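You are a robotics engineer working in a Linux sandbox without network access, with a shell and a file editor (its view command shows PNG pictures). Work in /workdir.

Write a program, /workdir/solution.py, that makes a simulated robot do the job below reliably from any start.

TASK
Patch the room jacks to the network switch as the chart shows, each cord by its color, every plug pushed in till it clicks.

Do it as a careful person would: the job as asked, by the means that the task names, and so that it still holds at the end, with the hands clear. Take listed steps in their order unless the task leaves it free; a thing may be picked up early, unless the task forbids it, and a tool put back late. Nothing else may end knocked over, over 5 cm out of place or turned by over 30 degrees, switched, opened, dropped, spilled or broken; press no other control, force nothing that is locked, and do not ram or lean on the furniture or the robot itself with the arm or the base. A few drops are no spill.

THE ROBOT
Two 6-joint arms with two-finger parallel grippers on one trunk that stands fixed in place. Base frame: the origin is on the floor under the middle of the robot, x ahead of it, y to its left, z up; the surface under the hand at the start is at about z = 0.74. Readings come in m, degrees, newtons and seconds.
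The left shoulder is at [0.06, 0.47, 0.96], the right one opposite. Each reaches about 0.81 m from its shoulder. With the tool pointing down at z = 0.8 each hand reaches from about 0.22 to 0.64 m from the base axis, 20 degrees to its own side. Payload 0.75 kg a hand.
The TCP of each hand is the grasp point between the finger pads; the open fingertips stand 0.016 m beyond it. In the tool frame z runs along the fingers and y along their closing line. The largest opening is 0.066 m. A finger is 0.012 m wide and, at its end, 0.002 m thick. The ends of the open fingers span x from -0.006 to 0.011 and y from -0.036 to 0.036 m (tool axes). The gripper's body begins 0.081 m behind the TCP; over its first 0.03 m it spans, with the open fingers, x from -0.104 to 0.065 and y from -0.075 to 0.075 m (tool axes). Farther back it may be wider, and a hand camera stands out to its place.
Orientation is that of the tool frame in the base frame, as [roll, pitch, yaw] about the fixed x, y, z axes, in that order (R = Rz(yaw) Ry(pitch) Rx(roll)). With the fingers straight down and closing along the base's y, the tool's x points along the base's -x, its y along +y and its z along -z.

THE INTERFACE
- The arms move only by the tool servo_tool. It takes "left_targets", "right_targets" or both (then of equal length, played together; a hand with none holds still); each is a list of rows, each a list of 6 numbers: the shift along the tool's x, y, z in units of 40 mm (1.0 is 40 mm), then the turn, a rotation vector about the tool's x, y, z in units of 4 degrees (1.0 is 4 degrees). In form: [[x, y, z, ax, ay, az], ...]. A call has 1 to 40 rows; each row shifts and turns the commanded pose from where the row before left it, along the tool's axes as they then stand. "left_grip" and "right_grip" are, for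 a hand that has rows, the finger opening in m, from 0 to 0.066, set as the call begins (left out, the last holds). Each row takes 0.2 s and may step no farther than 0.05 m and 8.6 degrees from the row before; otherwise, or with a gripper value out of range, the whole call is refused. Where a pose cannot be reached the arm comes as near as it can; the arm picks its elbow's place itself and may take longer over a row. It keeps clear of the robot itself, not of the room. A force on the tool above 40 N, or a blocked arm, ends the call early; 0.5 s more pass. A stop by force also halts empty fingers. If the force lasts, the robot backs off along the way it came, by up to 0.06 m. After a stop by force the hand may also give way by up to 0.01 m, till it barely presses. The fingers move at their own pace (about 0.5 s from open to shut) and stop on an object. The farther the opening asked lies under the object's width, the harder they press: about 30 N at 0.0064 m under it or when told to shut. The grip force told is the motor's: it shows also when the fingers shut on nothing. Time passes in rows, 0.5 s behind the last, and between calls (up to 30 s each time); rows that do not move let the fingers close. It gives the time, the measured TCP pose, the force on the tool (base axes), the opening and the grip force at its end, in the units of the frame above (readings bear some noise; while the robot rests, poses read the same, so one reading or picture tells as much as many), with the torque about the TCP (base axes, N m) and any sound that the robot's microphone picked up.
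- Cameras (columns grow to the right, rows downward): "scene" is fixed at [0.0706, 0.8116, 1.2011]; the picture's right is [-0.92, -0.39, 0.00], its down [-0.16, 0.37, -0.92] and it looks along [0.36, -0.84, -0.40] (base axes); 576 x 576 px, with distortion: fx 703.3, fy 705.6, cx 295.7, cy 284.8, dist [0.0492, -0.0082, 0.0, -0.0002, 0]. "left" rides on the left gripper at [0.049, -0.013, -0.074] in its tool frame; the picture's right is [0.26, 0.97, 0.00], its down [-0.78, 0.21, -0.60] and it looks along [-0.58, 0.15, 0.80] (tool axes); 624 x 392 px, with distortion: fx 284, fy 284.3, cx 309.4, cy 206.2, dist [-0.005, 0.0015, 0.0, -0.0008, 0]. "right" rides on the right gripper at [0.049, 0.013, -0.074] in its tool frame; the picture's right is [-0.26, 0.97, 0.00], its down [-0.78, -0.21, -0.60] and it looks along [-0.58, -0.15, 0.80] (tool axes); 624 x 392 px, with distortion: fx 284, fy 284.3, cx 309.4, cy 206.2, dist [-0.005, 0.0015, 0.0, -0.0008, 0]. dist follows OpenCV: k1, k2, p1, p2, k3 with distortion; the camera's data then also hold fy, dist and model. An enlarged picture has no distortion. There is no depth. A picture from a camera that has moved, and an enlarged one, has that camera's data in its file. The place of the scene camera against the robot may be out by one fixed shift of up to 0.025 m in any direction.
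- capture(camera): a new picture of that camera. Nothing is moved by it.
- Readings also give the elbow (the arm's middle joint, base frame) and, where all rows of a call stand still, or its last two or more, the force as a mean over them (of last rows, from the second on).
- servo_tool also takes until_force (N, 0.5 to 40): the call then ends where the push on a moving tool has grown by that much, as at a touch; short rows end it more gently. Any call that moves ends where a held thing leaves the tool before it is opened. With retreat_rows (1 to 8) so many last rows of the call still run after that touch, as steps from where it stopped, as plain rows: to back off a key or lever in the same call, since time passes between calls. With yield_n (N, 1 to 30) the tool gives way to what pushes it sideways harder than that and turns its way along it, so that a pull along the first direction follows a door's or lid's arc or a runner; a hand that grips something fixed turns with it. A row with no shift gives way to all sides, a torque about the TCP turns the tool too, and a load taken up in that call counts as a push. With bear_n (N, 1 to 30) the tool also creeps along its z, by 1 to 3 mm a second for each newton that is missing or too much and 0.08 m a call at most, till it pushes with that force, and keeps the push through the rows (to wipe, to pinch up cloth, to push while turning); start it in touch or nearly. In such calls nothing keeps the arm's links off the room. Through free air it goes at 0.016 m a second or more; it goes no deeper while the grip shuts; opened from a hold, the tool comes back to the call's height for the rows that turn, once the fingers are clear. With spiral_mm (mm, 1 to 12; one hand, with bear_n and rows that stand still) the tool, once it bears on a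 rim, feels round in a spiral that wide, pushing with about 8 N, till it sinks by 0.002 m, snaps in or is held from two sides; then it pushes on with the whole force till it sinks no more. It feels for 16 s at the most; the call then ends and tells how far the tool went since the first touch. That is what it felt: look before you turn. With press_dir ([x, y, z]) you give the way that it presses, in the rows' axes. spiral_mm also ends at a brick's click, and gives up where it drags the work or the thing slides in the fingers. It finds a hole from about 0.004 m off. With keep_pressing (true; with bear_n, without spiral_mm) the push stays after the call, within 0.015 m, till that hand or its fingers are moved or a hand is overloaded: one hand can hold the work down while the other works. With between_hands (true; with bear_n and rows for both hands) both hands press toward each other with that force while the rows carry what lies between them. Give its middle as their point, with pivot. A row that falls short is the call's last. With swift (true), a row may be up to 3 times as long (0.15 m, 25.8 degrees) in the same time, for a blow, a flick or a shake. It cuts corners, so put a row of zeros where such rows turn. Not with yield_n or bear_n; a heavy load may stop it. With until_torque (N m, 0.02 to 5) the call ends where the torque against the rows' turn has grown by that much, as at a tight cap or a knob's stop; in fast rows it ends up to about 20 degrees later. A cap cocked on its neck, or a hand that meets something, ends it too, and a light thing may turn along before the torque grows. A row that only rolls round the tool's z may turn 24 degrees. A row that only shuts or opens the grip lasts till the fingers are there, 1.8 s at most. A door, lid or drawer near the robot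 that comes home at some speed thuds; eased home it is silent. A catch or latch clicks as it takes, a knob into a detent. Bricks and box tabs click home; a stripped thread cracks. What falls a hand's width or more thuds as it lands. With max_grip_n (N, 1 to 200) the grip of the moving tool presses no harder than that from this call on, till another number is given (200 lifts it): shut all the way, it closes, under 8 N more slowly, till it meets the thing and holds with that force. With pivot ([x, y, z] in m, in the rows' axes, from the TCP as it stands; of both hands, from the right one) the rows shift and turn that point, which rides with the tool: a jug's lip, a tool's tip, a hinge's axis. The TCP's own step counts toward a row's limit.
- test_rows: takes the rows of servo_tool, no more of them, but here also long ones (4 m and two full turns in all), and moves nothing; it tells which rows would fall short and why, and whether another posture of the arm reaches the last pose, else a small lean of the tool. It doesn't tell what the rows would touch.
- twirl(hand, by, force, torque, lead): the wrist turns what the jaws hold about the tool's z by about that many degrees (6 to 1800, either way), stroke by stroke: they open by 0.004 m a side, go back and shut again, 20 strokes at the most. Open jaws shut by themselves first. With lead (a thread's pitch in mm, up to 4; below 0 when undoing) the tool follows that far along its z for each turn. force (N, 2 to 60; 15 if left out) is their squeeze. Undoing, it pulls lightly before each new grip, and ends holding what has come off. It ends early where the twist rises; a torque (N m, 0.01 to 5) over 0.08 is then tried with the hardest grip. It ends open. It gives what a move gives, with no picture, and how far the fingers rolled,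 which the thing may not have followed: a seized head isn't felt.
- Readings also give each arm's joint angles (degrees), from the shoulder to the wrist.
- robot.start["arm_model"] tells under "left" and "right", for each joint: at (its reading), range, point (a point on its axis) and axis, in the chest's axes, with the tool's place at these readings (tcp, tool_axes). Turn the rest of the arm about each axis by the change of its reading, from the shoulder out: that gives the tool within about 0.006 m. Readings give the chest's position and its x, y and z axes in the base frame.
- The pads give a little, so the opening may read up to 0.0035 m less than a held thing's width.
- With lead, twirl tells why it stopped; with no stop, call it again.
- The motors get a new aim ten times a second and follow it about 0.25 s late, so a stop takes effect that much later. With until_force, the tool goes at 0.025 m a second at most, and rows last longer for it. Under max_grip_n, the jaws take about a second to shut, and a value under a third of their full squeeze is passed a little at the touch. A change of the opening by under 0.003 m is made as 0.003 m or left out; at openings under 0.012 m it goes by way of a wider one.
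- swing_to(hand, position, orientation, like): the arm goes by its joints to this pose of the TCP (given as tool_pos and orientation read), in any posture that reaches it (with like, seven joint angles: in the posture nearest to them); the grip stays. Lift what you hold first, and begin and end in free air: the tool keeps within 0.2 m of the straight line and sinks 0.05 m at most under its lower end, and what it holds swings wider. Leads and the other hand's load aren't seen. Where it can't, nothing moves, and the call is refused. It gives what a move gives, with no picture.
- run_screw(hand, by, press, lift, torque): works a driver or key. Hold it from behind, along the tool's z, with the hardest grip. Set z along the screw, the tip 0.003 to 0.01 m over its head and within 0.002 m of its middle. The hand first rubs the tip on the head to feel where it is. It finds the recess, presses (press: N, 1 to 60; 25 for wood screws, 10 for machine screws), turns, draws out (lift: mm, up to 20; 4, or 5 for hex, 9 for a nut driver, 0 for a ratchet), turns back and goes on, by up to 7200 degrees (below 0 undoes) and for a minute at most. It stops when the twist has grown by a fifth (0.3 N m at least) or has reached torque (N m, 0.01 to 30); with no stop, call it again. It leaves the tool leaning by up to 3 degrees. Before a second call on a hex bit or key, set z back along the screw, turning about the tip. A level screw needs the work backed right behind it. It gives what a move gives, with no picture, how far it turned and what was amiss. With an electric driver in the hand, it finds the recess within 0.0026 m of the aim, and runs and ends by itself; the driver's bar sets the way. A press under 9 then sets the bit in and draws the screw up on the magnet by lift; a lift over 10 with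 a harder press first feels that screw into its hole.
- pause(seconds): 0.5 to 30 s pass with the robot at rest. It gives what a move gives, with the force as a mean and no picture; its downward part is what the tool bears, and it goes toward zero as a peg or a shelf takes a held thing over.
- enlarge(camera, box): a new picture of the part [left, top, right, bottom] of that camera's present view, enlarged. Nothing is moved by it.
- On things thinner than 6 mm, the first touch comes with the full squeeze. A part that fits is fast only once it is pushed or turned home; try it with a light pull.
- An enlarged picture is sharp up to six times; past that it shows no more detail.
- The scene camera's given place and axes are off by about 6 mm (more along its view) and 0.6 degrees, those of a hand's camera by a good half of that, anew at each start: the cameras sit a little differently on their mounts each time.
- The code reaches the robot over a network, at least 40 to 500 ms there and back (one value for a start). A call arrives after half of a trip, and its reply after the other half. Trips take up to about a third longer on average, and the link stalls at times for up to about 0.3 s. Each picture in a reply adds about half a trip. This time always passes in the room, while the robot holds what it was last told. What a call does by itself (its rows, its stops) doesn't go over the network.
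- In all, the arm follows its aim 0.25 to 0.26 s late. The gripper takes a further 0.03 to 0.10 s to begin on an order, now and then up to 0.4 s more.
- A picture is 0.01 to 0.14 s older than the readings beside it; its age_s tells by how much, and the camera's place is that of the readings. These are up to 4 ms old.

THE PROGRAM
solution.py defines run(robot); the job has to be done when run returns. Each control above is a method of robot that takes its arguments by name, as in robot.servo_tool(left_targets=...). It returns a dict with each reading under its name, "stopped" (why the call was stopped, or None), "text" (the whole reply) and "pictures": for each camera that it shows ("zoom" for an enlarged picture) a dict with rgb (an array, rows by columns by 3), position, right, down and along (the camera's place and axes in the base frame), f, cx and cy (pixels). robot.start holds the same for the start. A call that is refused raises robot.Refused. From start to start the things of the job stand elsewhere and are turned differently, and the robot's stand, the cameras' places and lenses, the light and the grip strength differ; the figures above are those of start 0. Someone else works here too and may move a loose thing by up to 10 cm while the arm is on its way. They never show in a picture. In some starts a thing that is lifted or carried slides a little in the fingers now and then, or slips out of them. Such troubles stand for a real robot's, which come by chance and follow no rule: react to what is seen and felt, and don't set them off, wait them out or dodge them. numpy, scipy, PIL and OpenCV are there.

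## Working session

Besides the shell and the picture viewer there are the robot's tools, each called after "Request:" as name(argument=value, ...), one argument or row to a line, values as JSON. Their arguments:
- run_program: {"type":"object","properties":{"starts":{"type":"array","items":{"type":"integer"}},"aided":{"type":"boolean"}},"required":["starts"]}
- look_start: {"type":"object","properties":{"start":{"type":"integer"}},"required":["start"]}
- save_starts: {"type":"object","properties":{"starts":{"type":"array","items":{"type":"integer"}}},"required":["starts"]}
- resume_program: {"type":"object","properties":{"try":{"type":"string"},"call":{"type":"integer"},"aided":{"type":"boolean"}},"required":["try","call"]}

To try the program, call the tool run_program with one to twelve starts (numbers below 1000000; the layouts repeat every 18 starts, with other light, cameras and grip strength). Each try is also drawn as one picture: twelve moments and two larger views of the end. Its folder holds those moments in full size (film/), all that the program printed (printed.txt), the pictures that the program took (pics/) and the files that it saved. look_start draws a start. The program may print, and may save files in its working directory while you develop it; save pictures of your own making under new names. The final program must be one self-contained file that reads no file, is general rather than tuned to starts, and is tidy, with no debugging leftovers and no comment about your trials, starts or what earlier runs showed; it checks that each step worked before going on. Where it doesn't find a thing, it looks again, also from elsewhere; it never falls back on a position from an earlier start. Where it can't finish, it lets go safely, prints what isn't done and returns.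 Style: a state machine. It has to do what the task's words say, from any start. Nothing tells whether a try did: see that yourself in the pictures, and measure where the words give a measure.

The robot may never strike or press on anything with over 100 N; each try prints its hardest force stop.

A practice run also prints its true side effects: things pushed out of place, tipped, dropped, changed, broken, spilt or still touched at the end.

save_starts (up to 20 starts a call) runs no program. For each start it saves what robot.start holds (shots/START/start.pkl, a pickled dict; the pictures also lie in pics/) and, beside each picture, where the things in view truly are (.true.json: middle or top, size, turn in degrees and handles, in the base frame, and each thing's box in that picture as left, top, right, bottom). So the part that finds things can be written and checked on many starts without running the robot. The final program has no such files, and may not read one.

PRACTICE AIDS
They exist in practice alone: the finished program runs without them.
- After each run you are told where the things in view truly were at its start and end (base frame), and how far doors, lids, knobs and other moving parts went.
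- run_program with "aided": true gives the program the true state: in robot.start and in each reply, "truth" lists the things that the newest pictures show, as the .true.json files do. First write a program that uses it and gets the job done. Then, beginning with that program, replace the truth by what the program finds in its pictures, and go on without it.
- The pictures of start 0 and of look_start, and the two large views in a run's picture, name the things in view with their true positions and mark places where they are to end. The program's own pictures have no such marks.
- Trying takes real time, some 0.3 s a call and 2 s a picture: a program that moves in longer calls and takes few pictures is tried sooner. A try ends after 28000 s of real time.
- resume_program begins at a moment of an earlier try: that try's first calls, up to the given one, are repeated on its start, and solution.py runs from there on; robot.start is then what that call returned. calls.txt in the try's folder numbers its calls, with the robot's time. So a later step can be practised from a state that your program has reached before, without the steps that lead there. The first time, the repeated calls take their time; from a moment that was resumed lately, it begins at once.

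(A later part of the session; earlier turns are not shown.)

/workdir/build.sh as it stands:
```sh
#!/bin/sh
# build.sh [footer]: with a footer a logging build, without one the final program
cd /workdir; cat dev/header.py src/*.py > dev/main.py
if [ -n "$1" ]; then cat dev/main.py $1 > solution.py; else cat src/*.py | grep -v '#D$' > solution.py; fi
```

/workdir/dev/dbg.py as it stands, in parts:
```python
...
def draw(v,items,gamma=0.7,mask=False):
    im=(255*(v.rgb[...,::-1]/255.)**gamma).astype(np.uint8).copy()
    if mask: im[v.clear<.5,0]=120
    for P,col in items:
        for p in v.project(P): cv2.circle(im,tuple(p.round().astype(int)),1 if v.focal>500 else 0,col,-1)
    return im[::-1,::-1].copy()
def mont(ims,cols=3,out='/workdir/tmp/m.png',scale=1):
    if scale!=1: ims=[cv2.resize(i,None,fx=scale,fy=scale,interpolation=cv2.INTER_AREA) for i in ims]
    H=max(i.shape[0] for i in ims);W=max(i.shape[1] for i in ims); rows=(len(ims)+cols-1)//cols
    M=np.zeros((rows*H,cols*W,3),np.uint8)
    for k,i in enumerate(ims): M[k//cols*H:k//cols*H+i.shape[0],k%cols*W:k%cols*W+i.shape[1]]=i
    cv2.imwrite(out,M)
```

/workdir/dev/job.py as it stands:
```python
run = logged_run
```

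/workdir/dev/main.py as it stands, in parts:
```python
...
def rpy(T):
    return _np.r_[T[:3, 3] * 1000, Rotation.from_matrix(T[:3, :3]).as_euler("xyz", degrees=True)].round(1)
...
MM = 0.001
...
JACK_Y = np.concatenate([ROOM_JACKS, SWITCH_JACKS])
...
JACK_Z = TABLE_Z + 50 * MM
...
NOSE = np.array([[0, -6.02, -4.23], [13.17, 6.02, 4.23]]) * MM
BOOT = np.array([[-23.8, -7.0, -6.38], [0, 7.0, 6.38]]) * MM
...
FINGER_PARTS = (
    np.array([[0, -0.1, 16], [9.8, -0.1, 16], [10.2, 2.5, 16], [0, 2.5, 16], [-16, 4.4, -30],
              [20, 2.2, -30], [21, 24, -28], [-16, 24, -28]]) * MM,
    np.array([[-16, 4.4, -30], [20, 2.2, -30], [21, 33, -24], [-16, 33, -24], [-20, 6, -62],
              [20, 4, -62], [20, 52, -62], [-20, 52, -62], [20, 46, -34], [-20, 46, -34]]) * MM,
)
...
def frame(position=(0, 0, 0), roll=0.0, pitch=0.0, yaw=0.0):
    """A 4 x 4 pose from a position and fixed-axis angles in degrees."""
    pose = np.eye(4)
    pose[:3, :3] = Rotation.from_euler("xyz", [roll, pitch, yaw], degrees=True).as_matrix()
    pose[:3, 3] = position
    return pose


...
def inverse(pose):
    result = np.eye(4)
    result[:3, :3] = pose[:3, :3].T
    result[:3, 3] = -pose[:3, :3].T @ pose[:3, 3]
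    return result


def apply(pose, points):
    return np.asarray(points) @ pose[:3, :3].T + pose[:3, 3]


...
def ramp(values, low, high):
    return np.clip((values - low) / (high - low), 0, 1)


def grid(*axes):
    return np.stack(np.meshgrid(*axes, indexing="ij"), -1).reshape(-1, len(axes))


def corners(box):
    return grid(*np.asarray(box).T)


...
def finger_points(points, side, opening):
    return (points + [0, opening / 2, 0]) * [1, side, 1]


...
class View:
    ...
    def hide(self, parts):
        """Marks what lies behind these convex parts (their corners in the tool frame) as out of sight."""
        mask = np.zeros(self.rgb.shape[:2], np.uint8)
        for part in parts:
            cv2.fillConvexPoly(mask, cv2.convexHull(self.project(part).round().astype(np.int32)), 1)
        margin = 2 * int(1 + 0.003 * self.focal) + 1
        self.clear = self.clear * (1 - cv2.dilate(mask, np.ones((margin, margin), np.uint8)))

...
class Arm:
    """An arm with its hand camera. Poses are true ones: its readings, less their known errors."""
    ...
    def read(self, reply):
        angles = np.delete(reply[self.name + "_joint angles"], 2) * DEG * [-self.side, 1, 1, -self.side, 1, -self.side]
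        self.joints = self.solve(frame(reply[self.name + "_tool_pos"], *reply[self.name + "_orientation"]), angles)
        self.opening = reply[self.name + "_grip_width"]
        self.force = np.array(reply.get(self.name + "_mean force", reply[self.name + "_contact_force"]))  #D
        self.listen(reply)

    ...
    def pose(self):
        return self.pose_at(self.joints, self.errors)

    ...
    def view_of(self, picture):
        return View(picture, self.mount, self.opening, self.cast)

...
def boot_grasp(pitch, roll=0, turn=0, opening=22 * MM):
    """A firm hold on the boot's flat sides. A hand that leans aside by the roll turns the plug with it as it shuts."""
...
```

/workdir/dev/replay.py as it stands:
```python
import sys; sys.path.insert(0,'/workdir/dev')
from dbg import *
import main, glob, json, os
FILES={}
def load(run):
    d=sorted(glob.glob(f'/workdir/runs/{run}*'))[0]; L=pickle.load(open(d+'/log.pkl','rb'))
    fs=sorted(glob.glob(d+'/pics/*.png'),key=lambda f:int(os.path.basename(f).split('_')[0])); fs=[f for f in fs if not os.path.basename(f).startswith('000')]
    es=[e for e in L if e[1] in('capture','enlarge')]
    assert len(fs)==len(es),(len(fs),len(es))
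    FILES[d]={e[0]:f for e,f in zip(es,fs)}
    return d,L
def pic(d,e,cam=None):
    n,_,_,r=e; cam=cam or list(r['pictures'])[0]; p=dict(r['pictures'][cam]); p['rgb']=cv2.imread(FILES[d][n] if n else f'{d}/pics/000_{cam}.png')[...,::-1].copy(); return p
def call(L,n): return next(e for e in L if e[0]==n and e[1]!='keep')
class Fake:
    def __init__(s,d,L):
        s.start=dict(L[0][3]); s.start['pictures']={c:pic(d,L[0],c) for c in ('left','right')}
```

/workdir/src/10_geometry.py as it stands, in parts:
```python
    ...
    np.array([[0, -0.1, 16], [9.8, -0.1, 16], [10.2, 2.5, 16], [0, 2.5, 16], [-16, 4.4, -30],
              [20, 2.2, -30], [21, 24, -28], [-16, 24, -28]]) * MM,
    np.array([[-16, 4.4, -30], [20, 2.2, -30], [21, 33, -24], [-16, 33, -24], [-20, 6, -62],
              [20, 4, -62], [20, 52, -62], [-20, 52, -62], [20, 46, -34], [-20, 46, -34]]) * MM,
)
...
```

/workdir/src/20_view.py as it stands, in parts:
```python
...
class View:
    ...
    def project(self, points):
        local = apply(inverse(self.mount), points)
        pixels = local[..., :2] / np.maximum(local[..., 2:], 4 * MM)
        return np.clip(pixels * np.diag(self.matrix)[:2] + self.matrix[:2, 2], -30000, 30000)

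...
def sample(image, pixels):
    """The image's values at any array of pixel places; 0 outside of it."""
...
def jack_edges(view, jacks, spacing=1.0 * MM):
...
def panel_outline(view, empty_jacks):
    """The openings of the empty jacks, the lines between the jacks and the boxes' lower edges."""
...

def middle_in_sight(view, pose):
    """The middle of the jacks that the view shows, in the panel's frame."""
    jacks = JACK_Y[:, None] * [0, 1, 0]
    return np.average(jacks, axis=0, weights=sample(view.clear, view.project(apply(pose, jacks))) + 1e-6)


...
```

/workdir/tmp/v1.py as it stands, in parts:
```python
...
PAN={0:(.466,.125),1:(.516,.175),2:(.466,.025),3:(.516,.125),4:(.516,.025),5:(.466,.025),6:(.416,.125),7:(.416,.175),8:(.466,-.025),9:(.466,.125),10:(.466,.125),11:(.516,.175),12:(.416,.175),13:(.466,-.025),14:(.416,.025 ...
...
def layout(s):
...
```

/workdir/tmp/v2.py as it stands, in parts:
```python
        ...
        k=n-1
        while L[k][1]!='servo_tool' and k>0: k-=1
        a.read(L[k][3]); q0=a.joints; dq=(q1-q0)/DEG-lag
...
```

```bash
cd /workdir; python3 - <<'E'
import sys; sys.path.insert(0,'tmp'); sys.argv=['x']
from v1 import *
for s in range(18):
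    P=frame((*PAN[s],JACK_Z)); L=layout(s)
    print(s,PAN[s],' '.join(f"{p.colour[0]}(%.0f,%.0f,%.0f)"%tuple(rpy(inverse(P)@p.pose)[[0,1,5]]) for p in sorted(L,key=lambda p:(p.colour,-p.pose[0,3]))))
E
```

```text
0 (0.466, 0.125) b(-165,-61,114) b(-207,-85,111) g(-29,-96,61) g(-71,-75,61) r(-60,88,-53) r(-98,68,-51) y(-171,12,-80) y(-218,1,-86)
1 (0.516, 0.175) b(-139,-45,90) b(-187,-45,90) g(-24,-80,83) g(-72,-74,83) r(-45,53,-118) r(-87,75,-118) y(-169,3,-88) y(-217,1,-88)
2 (0.466, 0.025) b(-161,-100,98) b(-209,-106,98) g(-62,-111,109) g(-107,-127,109) r(-21,14,-84) r(-68,8,-84) y(-164,54,-92) y(-212,56,-92)
3 (0.516, 0.125) b(-184,-39,130) b(-216,-58,124) g(-74,-10,92) g(-122,-11,88) r(-50,80,-54) r(-85,64,-49) y(-172,37,-117) y(-210,64,-117)
4 (0.516, 0.025) b(-176,-27,113) b(-218,-42,113) g(-81,-52,92) g(-100,-48,82) r(-18,108,-65) r(-75,86,-66) y(-23,-6,-97) y(-71,0,-96)
5 (0.466, 0.025) b(-154,-30,97) b(-201,-36,97) g(-75,-112,105) g(-121,-124,105) r(-67,65,-94) r(-115,69,-94) y(-174,71,-102) y(-221,81,-102)
6 (0.416, 0.125) b(-178,-108,121) b(-209,-110,115) g(-53,-44,83) g(-96,-27,77) r(-68,57,-113) r(-112,76,-113) y(-164,9,-85) y(-211,4,-85)
7 (0.416, 0.175) b(-148,-34,98) b(-196,-34,98) g(-52,-180,66) g(-85,-163,61) r(-42,84,-120) r(-84,108,-120) y(-36,-25,-89) y(-84,-26,-89)
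8 (0.466, -0.025) b(-170,-120,84) b(-218,-114,84) g(-68,-146,100) g(-115,-155,100) r(-73,63,-78) r(-120,52,-78) y(-126,-41,-75) y(-173,-53,-75)
9 (0.466, 0.125) b(-154,-32,92) b(-202,-34,93) g(-52,-143,86) g(-100,-139,86) r(-41,76,-68) r(-83,63,-71) y(-158,85,-101) y(-193,80,-92)
10 (0.466, 0.125) b(-166,-34,74) b(-212,-21,74) g(-19,12,76) g(-66,24,76) r(-24,109,-85) r(-72,105,-85) y(-141,55,-72) y(-186,40,-72)
11 (0.516, 0.175) b(-143,-88,74) b(-189,-75,74) g(-44,-114,75) g(-91,-102,75) r(-27,46,-84) r(-74,42,-84) y(-36,150,-78) y(-83,140,-78)
12 (0.416, 0.175) b(-146,-134,96) b(-194,-138,96) g(-22,-26,84) g(-69,-22,84) r(-25,54,-100) r(-72,63,-100) y(-129,14,-103) y(-176,24,-103)
13 (0.466, -0.025) b(-179,-40,89) b(-227,-39,89) g(-73,-116,123) g(-113,-142,123) r(-42,86,-105) r(-88,98,-105) y(-100,-24,-94) y(-148,-21,-94)
14 (0.416, 0.025) b(-163,-84,86) g(-26,-62,74) g(-72,-49,74) r(-67,61,-74) r(-113,55,-74) y(-164,-12,-103)
15 (0.466, 0.025) b(-140,-109,67) b(-184,-90,67) g(-41,-100,93) g(-89,-102,93) r(-38,8,-83) r(-86,2,-83) y(-135,0,-69) y(-180,-17,-69)
16 (0.466, -0.025) b(-151,-141,73) b(-197,-127,73) g(-97,-5,110) g(-142,-21,110) r(-30,94,-82) r(-77,88,-82) y(-164,86,-92) y(-212,88,-92)
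17 (0.516, 0.175) b(-145,-80,83) b(-193,-74,83) g(-59,-142,98) g(-107,-150,98) r(-32,67,-78) r(-79,62,-77) y(-150,117,-108) y(-195,110,-103)
```

```bash
cd /workdir; mkdir -p old/src_024; cp src/* old/src_024/; cat dev/dbg.py; python3 - <<'E'
import re
p='src/20_view.py'; s=open(p).read()
s=s.replace('''def middle_in_sight(view, pose):''','''def jack_outline(jack, empty_jacks):
    """The panel's outline in the frame of one of its jacks."""
    def outline(view, _):
        found = panel_outline(view, empty_jacks)
        for edges in found:
            edges.points = edges.points - [0, JACK_Y[jack], 0]
        return found
    return outline


def match_jack(view, pose, wide):
    """The jack's pose, shifted along the face onto a dark opening with a light rim, and its rating (up to 1)."""
    edges = jack_edges(view, [0], 1.5 * MM)
    rim = edges.points - [0, JACK_Y[0], 0] + 0.5 * MM * edges.outward
    inside = grid([0], np.linspace(-5.7, 5.7, 7), np.linspace(-3.7, 3.7, 5)) * MM
    steps = np.arange(-wide, wide + 0.1 * MM, 0.5 * MM)
    shifts = grid([0], steps, steps)
    rim, inside = (view.project(apply(pose, points + shifts[:, None])) for points in (rim, inside))
    rim_clear, inside_clear = (sample(view.clear, pixels) > 0.99 for pixels in (rim, inside))
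    dark = np.sort(sample(view.bright, inside) * inside_clear, axis=1)[:, -2:].mean(1, keepdims=True)
    light = ramp(sample(view.bright, rim) / np.maximum(dark, 1), 1.0, 1.35) * rim_clear * (inside_clear.mean(1, keepdims=True) > 0.25)
    rating = light.sum(1) / np.maximum(rim_clear.sum(1), 0.6 * rim.shape[1])
    best = (rating + 0.1 * light.mean(1) - 5 * np.linalg.norm(shifts, axis=1)).argmax()
    return pose @ frame(shifts[best]), rating[best]


def middle_in_sight(view, pose):''')
open(p,'w').write(s)
E
grep -n "keep(" src/*.py dev/header.py | head; grep -c "  jack" runs/024*/log.txt runs/023*/log.txt
```

```text
import sys; sys.path.insert(0,'/workdir/dev')
from main import *; import pickle,time
np.set_printoptions(precision=2,suppress=True,linewidth=170)
def vec(T): return to_vector(T)/spread(1,1)
def rpy(T): return np.r_[T[:3,3]*1000,Rotation.from_matrix(T[:3,:3]).as_euler('xyz',degrees=True)]
def toolof(r,h): return frame(r[h+'_tool_pos'],*r[h+'_orientation'])
def draw(v,items,gamma=0.7,mask=False):
    im=(255*(v.rgb[...,::-1]/255.)**gamma).astype(np.uint8).copy()
    if mask: im[v.clear<.5,0]=120
    for P,col in items:
        for p in v.project(P): cv2.circle(im,tuple(p.round().astype(int)),1 if v.focal>500 else 0,col,-1)
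    return im[::-1,::-1].copy()
def mont(ims,cols=3,out='/workdir/tmp/m.png',scale=1):
    if scale!=1: ims=[cv2.resize(i,None,fx=scale,fy=scale,interpolation=cv2.INTER_AREA) for i in ims]
    H=max(i.shape[0] for i in ims);W=max(i.shape[1] for i in ims); rows=(len(ims)+cols-1)//cols
    M=np.zeros((rows*H,cols*W,3),np.uint8)
    for k,i in enumerate(ims): M[k//cols*H:k//cols*H+i.shape[0],k%cols*W:k%cols*W+i.shape[1]]=i
    cv2.imwrite(out,M)
dev/header.py:20:def keep(name, obj):
dev/header.py:47:    t = job.table; keep("table", (t.panel, dict(t.filled), [tuple(p) for p in t.plugs], t.cords.astype(_np.float16), [a.errors for a in job.arms]))
runs/024_start18/log.txt:49
runs/024_start19/log.txt:38
runs/024_start20/log.txt:24
runs/024_start24/log.txt:15
runs/023_start1/log.txt:0
runs/023_start2/log.txt:0
runs/023_start3/log.txt:0
runs/023_start4/log.txt:0
```

```bash
cd /workdir; ./build.sh dev/job.py; cat > tmp/w1.py <<'E'
import sys,re; sys.path.insert(0,'/workdir/dev')
from replay import *
ims=[]
for run in sys.argv[1:]:
    d,L=load(run); F=Fake(d,L); A={n:Arm(F,n) for n in('left','right')}
    plan=None; k=0
    for l in open(d+'/log.txt'):
        if ' PLAN ' in l:
            l=re.sub(r'\s+',' ',l); m=re.match(r'\[(\d+)\] PLAN (\w+) (\w+) \[(.*?)\] jack (\d+) grasp \[(.*?)\]',l); plan=(m[2],int(m[5]),-float(m[6].split()[1])); k=0
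        elif '  held' in l:
            k+=1
            if k!=2: continue
            n=int(l.split(']')[0][1:]); v=np.array(l.split('[')[2].split(']')[0].split(),float)
            held=boot_grasp(plan[2]).held@frame(v[:3]*MM,*v[3:]); a=A[plan[0]]; a.opening=.0128
            view=a.view_of(pic(d,call(L,n-1))); view.hide(apply(held,corners(p)) for p in(NOSE,BOOT))
            exp=held@frame((NOSE[1,0]+.035,0,0)); t=time.time()
            pose,r=match_jack(view,exp,12*MM); print(run,n,plan,rpy(inverse(exp)@pose)[:3],round(r,2),round(time.time()-t,2))
            im=draw(view,[(apply(pose,jack_edges(view,[0]).points-[0,JACK_Y[0],0]),(0,0,255))],mask=True)
            c=view.size-view.project(pose[:3,3]).astype(int); im=cv2.resize(im[max(c[1]-45,0):c[1]+45,c[0]-55:c[0]+55],None,fx=2,fy=2); cv2.putText(im,f'{n} {r:.2f}',(3,14),0,.5,(0,255,255)); ims.append(im)
mont(ims,8)
E
python3 tmp/w1.py 024_start18 024_start19 024_start20 024_start24
```

```text
024_start18 60 ('left', 7, 18.0) [ 0.   8.5 -3. ] 0.09 0.01
024_start18 98 ('left', 1, 18.0) [0. 0. 0.] 0.0 0.01
024_start18 136 ('left', 1, 25.0) [0. 0. 0.] 0.0 0.01
024_start18 190 ('left', 8, 18.0) [ 0.  6. -8.] 0.06 0.01
024_start18 259 ('left', 7, 32.0) [ 0.  8. -7.] 0.08 0.01
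024_start18 315 ('left', 7, 25.0) [0.  4.  0.5] 0.24 0.01
024_start18 350 ('left', 7, 38.0) [ 0.   8.5 -1.5] 0.12 0.01
024_start18 403 ('left', 3, 25.0) [ 0.  3. -5.] 0.29 0.01
024_start18 481 ('left', 6, 18.0) [-0.   7.  -1.5] 0.11 0.01
024_start18 512 ('left', 6, 25.0) [0. 0. 0.] 0.0 0.01
024_start18 617 ('left', 5, 18.0) [ 0.  6. -1.] 0.71 0.01
024_start19 90 ('left', 7, 32.0) [-0. -2. -4.] 0.6 0.01
024_start19 172 ('left', 3, 25.0) [ 0.  2. -2.] 1.0 0.01
024_start19 241 ('left', 1, 18.0) [ 0. -1.  1.] 0.89 0.01
024_start19 292 ('left', 8, 25.0) [ 0. -1. -1.] 0.89 0.01
024_start19 341 ('left', 6, 25.0) [-0.  -0.5  0.5] 1.0 0.01
024_start19 375 ('left', 6, 32.0) [ 0. -2. -1.] 0.83 0.01
024_start19 419 ('left', 0, 18.0) [ 0. -2.  1.] 0.89 0.01
024_start19 452 ('left', 0, 25.0) [0.  1.5 2.5] 1.0 0.01
024_start19 517 ('left', 5, 25.0) [ 0.   0.5 -0.5] 1.0 0.01
024_start19 727 ('left', 10, 38.0) [ 0.  3. -4.] 0.73 0.01
024_start20 60 ('left', 1, 18.0) [-0.  1. -1.] 0.03 0.01
024_start20 145 ('right', 7, 25.0) [ 0. -3. -4.] 0.82 0.01
024_start20 307 ('right', 8, 18.0) [ 0.   0.5 -9. ] 0.67 0.01
024_start20 465 ('right', 8, 32.0) [ 0.  -1.   4.5] 0.18 0.01
024_start20 545 ('right', 8, 18.0) [  0.  -1. -10.] 0.76 0.01
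024_start20 697 ('right', 8, 32.0) [ 0. -2.  3.] 0.24 0.01
024_start24 59 ('left', 7, 18.0) [ 0.  -0.5 -0.5] 0.09 0.01
024_start24 146 ('left', 3, 25.0) [-0.   1.  -2.5] 0.83 0.01
024_start24 267 ('left', 1, 25.0) [ 0.   2.  -1.5] 0.83 0.01
024_start24 340 ('left', 8, 32.0) [0.  4.5 1.5] 0.11 0.01
```

View /workdir/tmp/m.png

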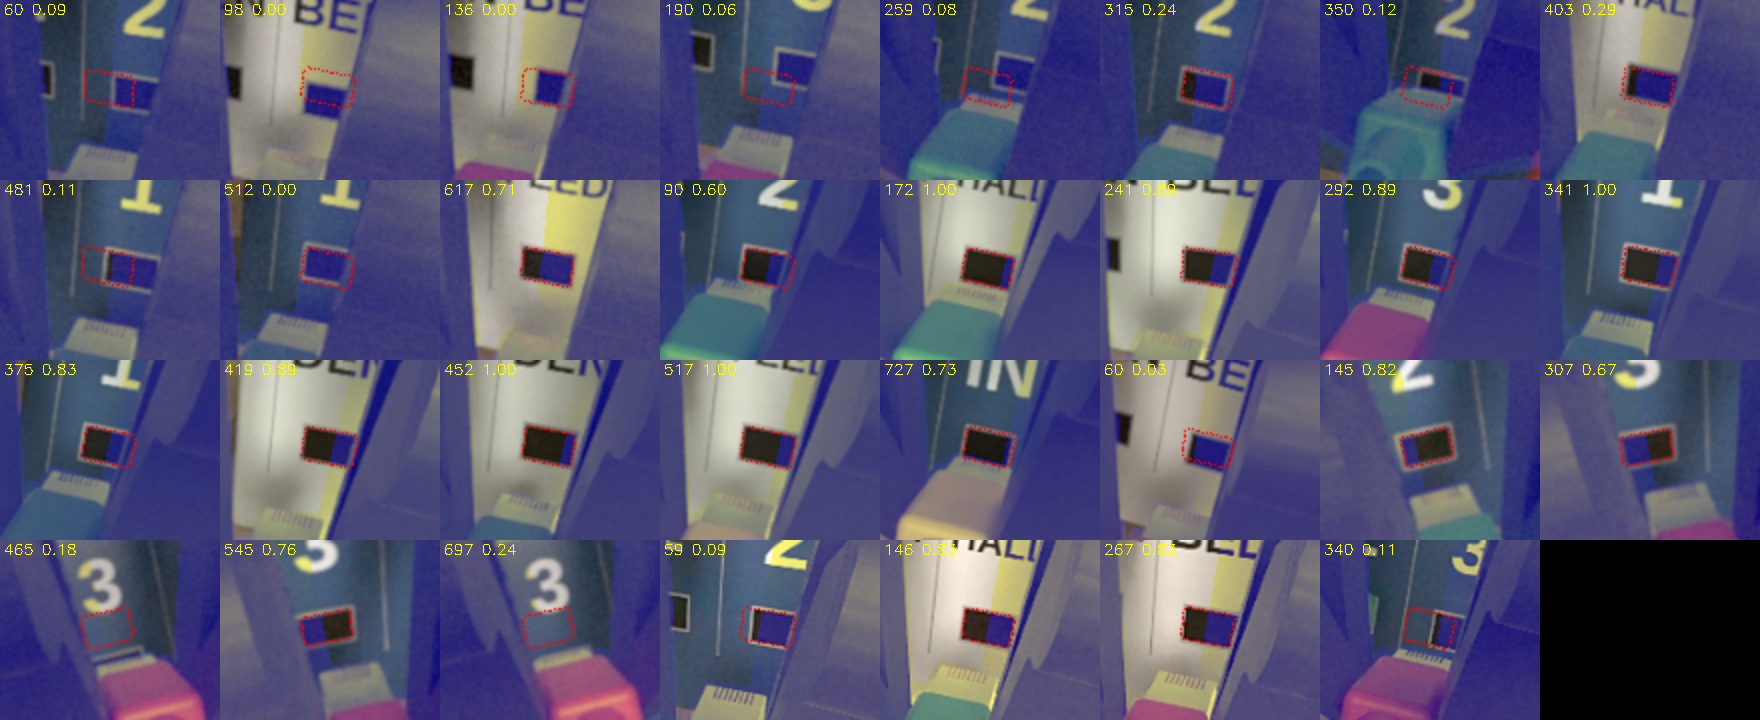

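```bash
cd /workdir; cat > tmp/w2.py <<'E'
import sys,re; sys.path.insert(0,'/workdir/dev')
from replay import *
ims=[]
for run,h,ns in (('024_start18','left',(97,402,83,26)),('024_start19','left',(240,516)),('024_start24','left',(145,)),('024_start20','right',(144,))):
    d,L=load(run); F=Fake(d,L); a=Arm(F,h); print(run,rpy(a.mount))
    for n in ns:
        e=call(L,n)
        if e[1]!='capture' or h not in e[3]['pictures']: print('skip',n,e[1]); continue
        a.opening=[x for x in L if x[0]<n and x[1]=='servo_tool'][-1][3][h+'_grip_width']; v=a.view_of(pic(d,e)); print(a.opening)
        im=draw(v,[],0.5); im=cv2.resize(im,None,fx=1.5,fy=1.5)
        for side in(1,-1):
            for k,part in enumerate(FINGER_PARTS):
                P=(v.size-1-v.project(finger_points(part,side,a.opening))+.5)*1.5
                cv2.polylines(im,[cv2.convexHull(P.round().astype(np.int32))],True,(0,255*k,255),1)
                for i,p in enumerate(P): cv2.putText(im,str(i),tuple(p.round().astype(int)),0,.4,(0,255*k,255))
        ims.append(im)
mont(ims,2)
E
python3 tmp/w2.py
```

```text
024_start18 [ 47.62 -15.59 -71.57 -36.77   0.06  75.2 ]
0.0128
0.0128
0.0216
skip 26 capture
024_start19 [ 48.12 -11.61 -69.78 -36.67  -0.07  75.05]
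0.013
0.0128
024_start24 [ 47.98 -13.26 -73.13 -36.73   0.1   75.43]
0.0129
024_start20 [ 46.24  12.67 -75.67 -36.73   0.03 104.88]
0.0129
```

View /workdir/tmp/m.png

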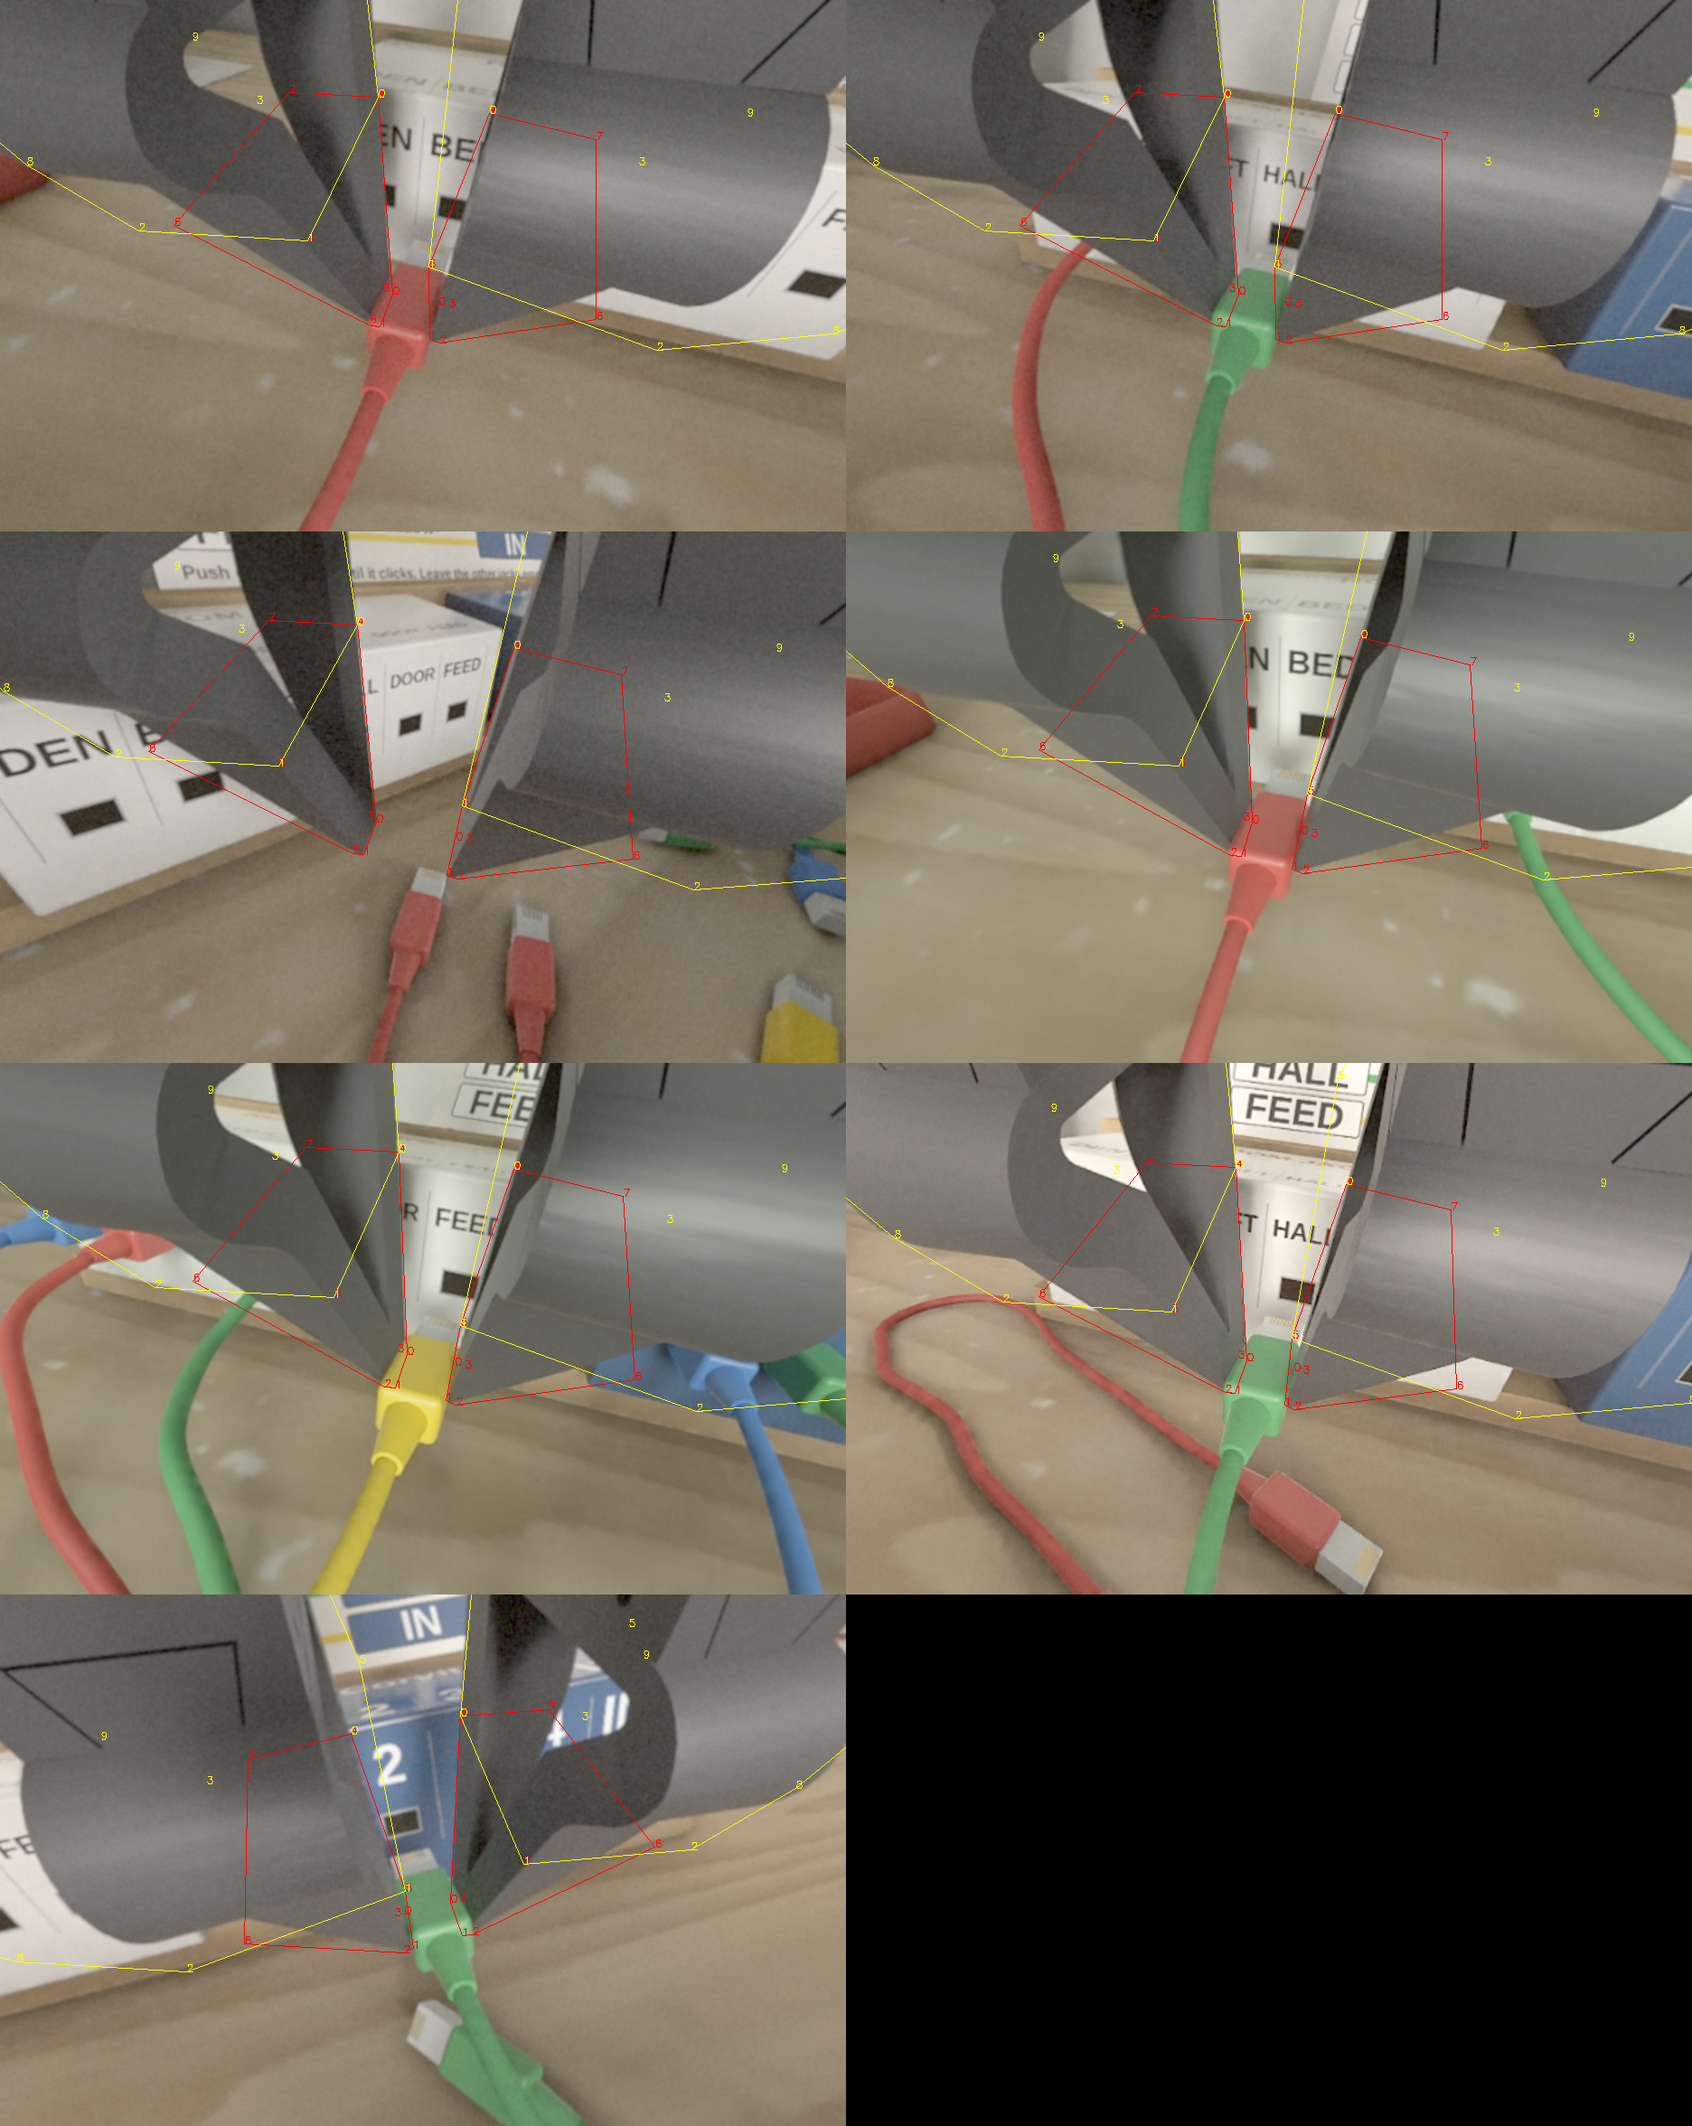

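```bash
cd /workdir; sed -i 's/\[20, 2.2, -30\]/[20, 5.4, -30]/g; s/\[20, 4, -62\]/[20, 8.4, -62]/' src/10_geometry.py; ./build.sh dev/job.py; python3 tmp/w1.py 024_start18 024_start19 024_start20 024_start24 | awk '{printf "%s:%s ", $2, $(NF-1)}'
```

```text
60:1.0 98:1.0 136:0.77 190:0.89 259:0.91 315:0.33 350:0.6 403:1.0 481:0.95 512:0.95 617:1.0 90:0.76 172:1.0 241:1.0 292:1.0 341:1.0 375:1.0 419:1.0 452:1.0 517:1.0 727:0.82 60:1.0 145:0.87 307:0.74 465:0.21 545:0.79 697:0.2 59:1.0 146:1.0 267:1.0 340:0.77 
```

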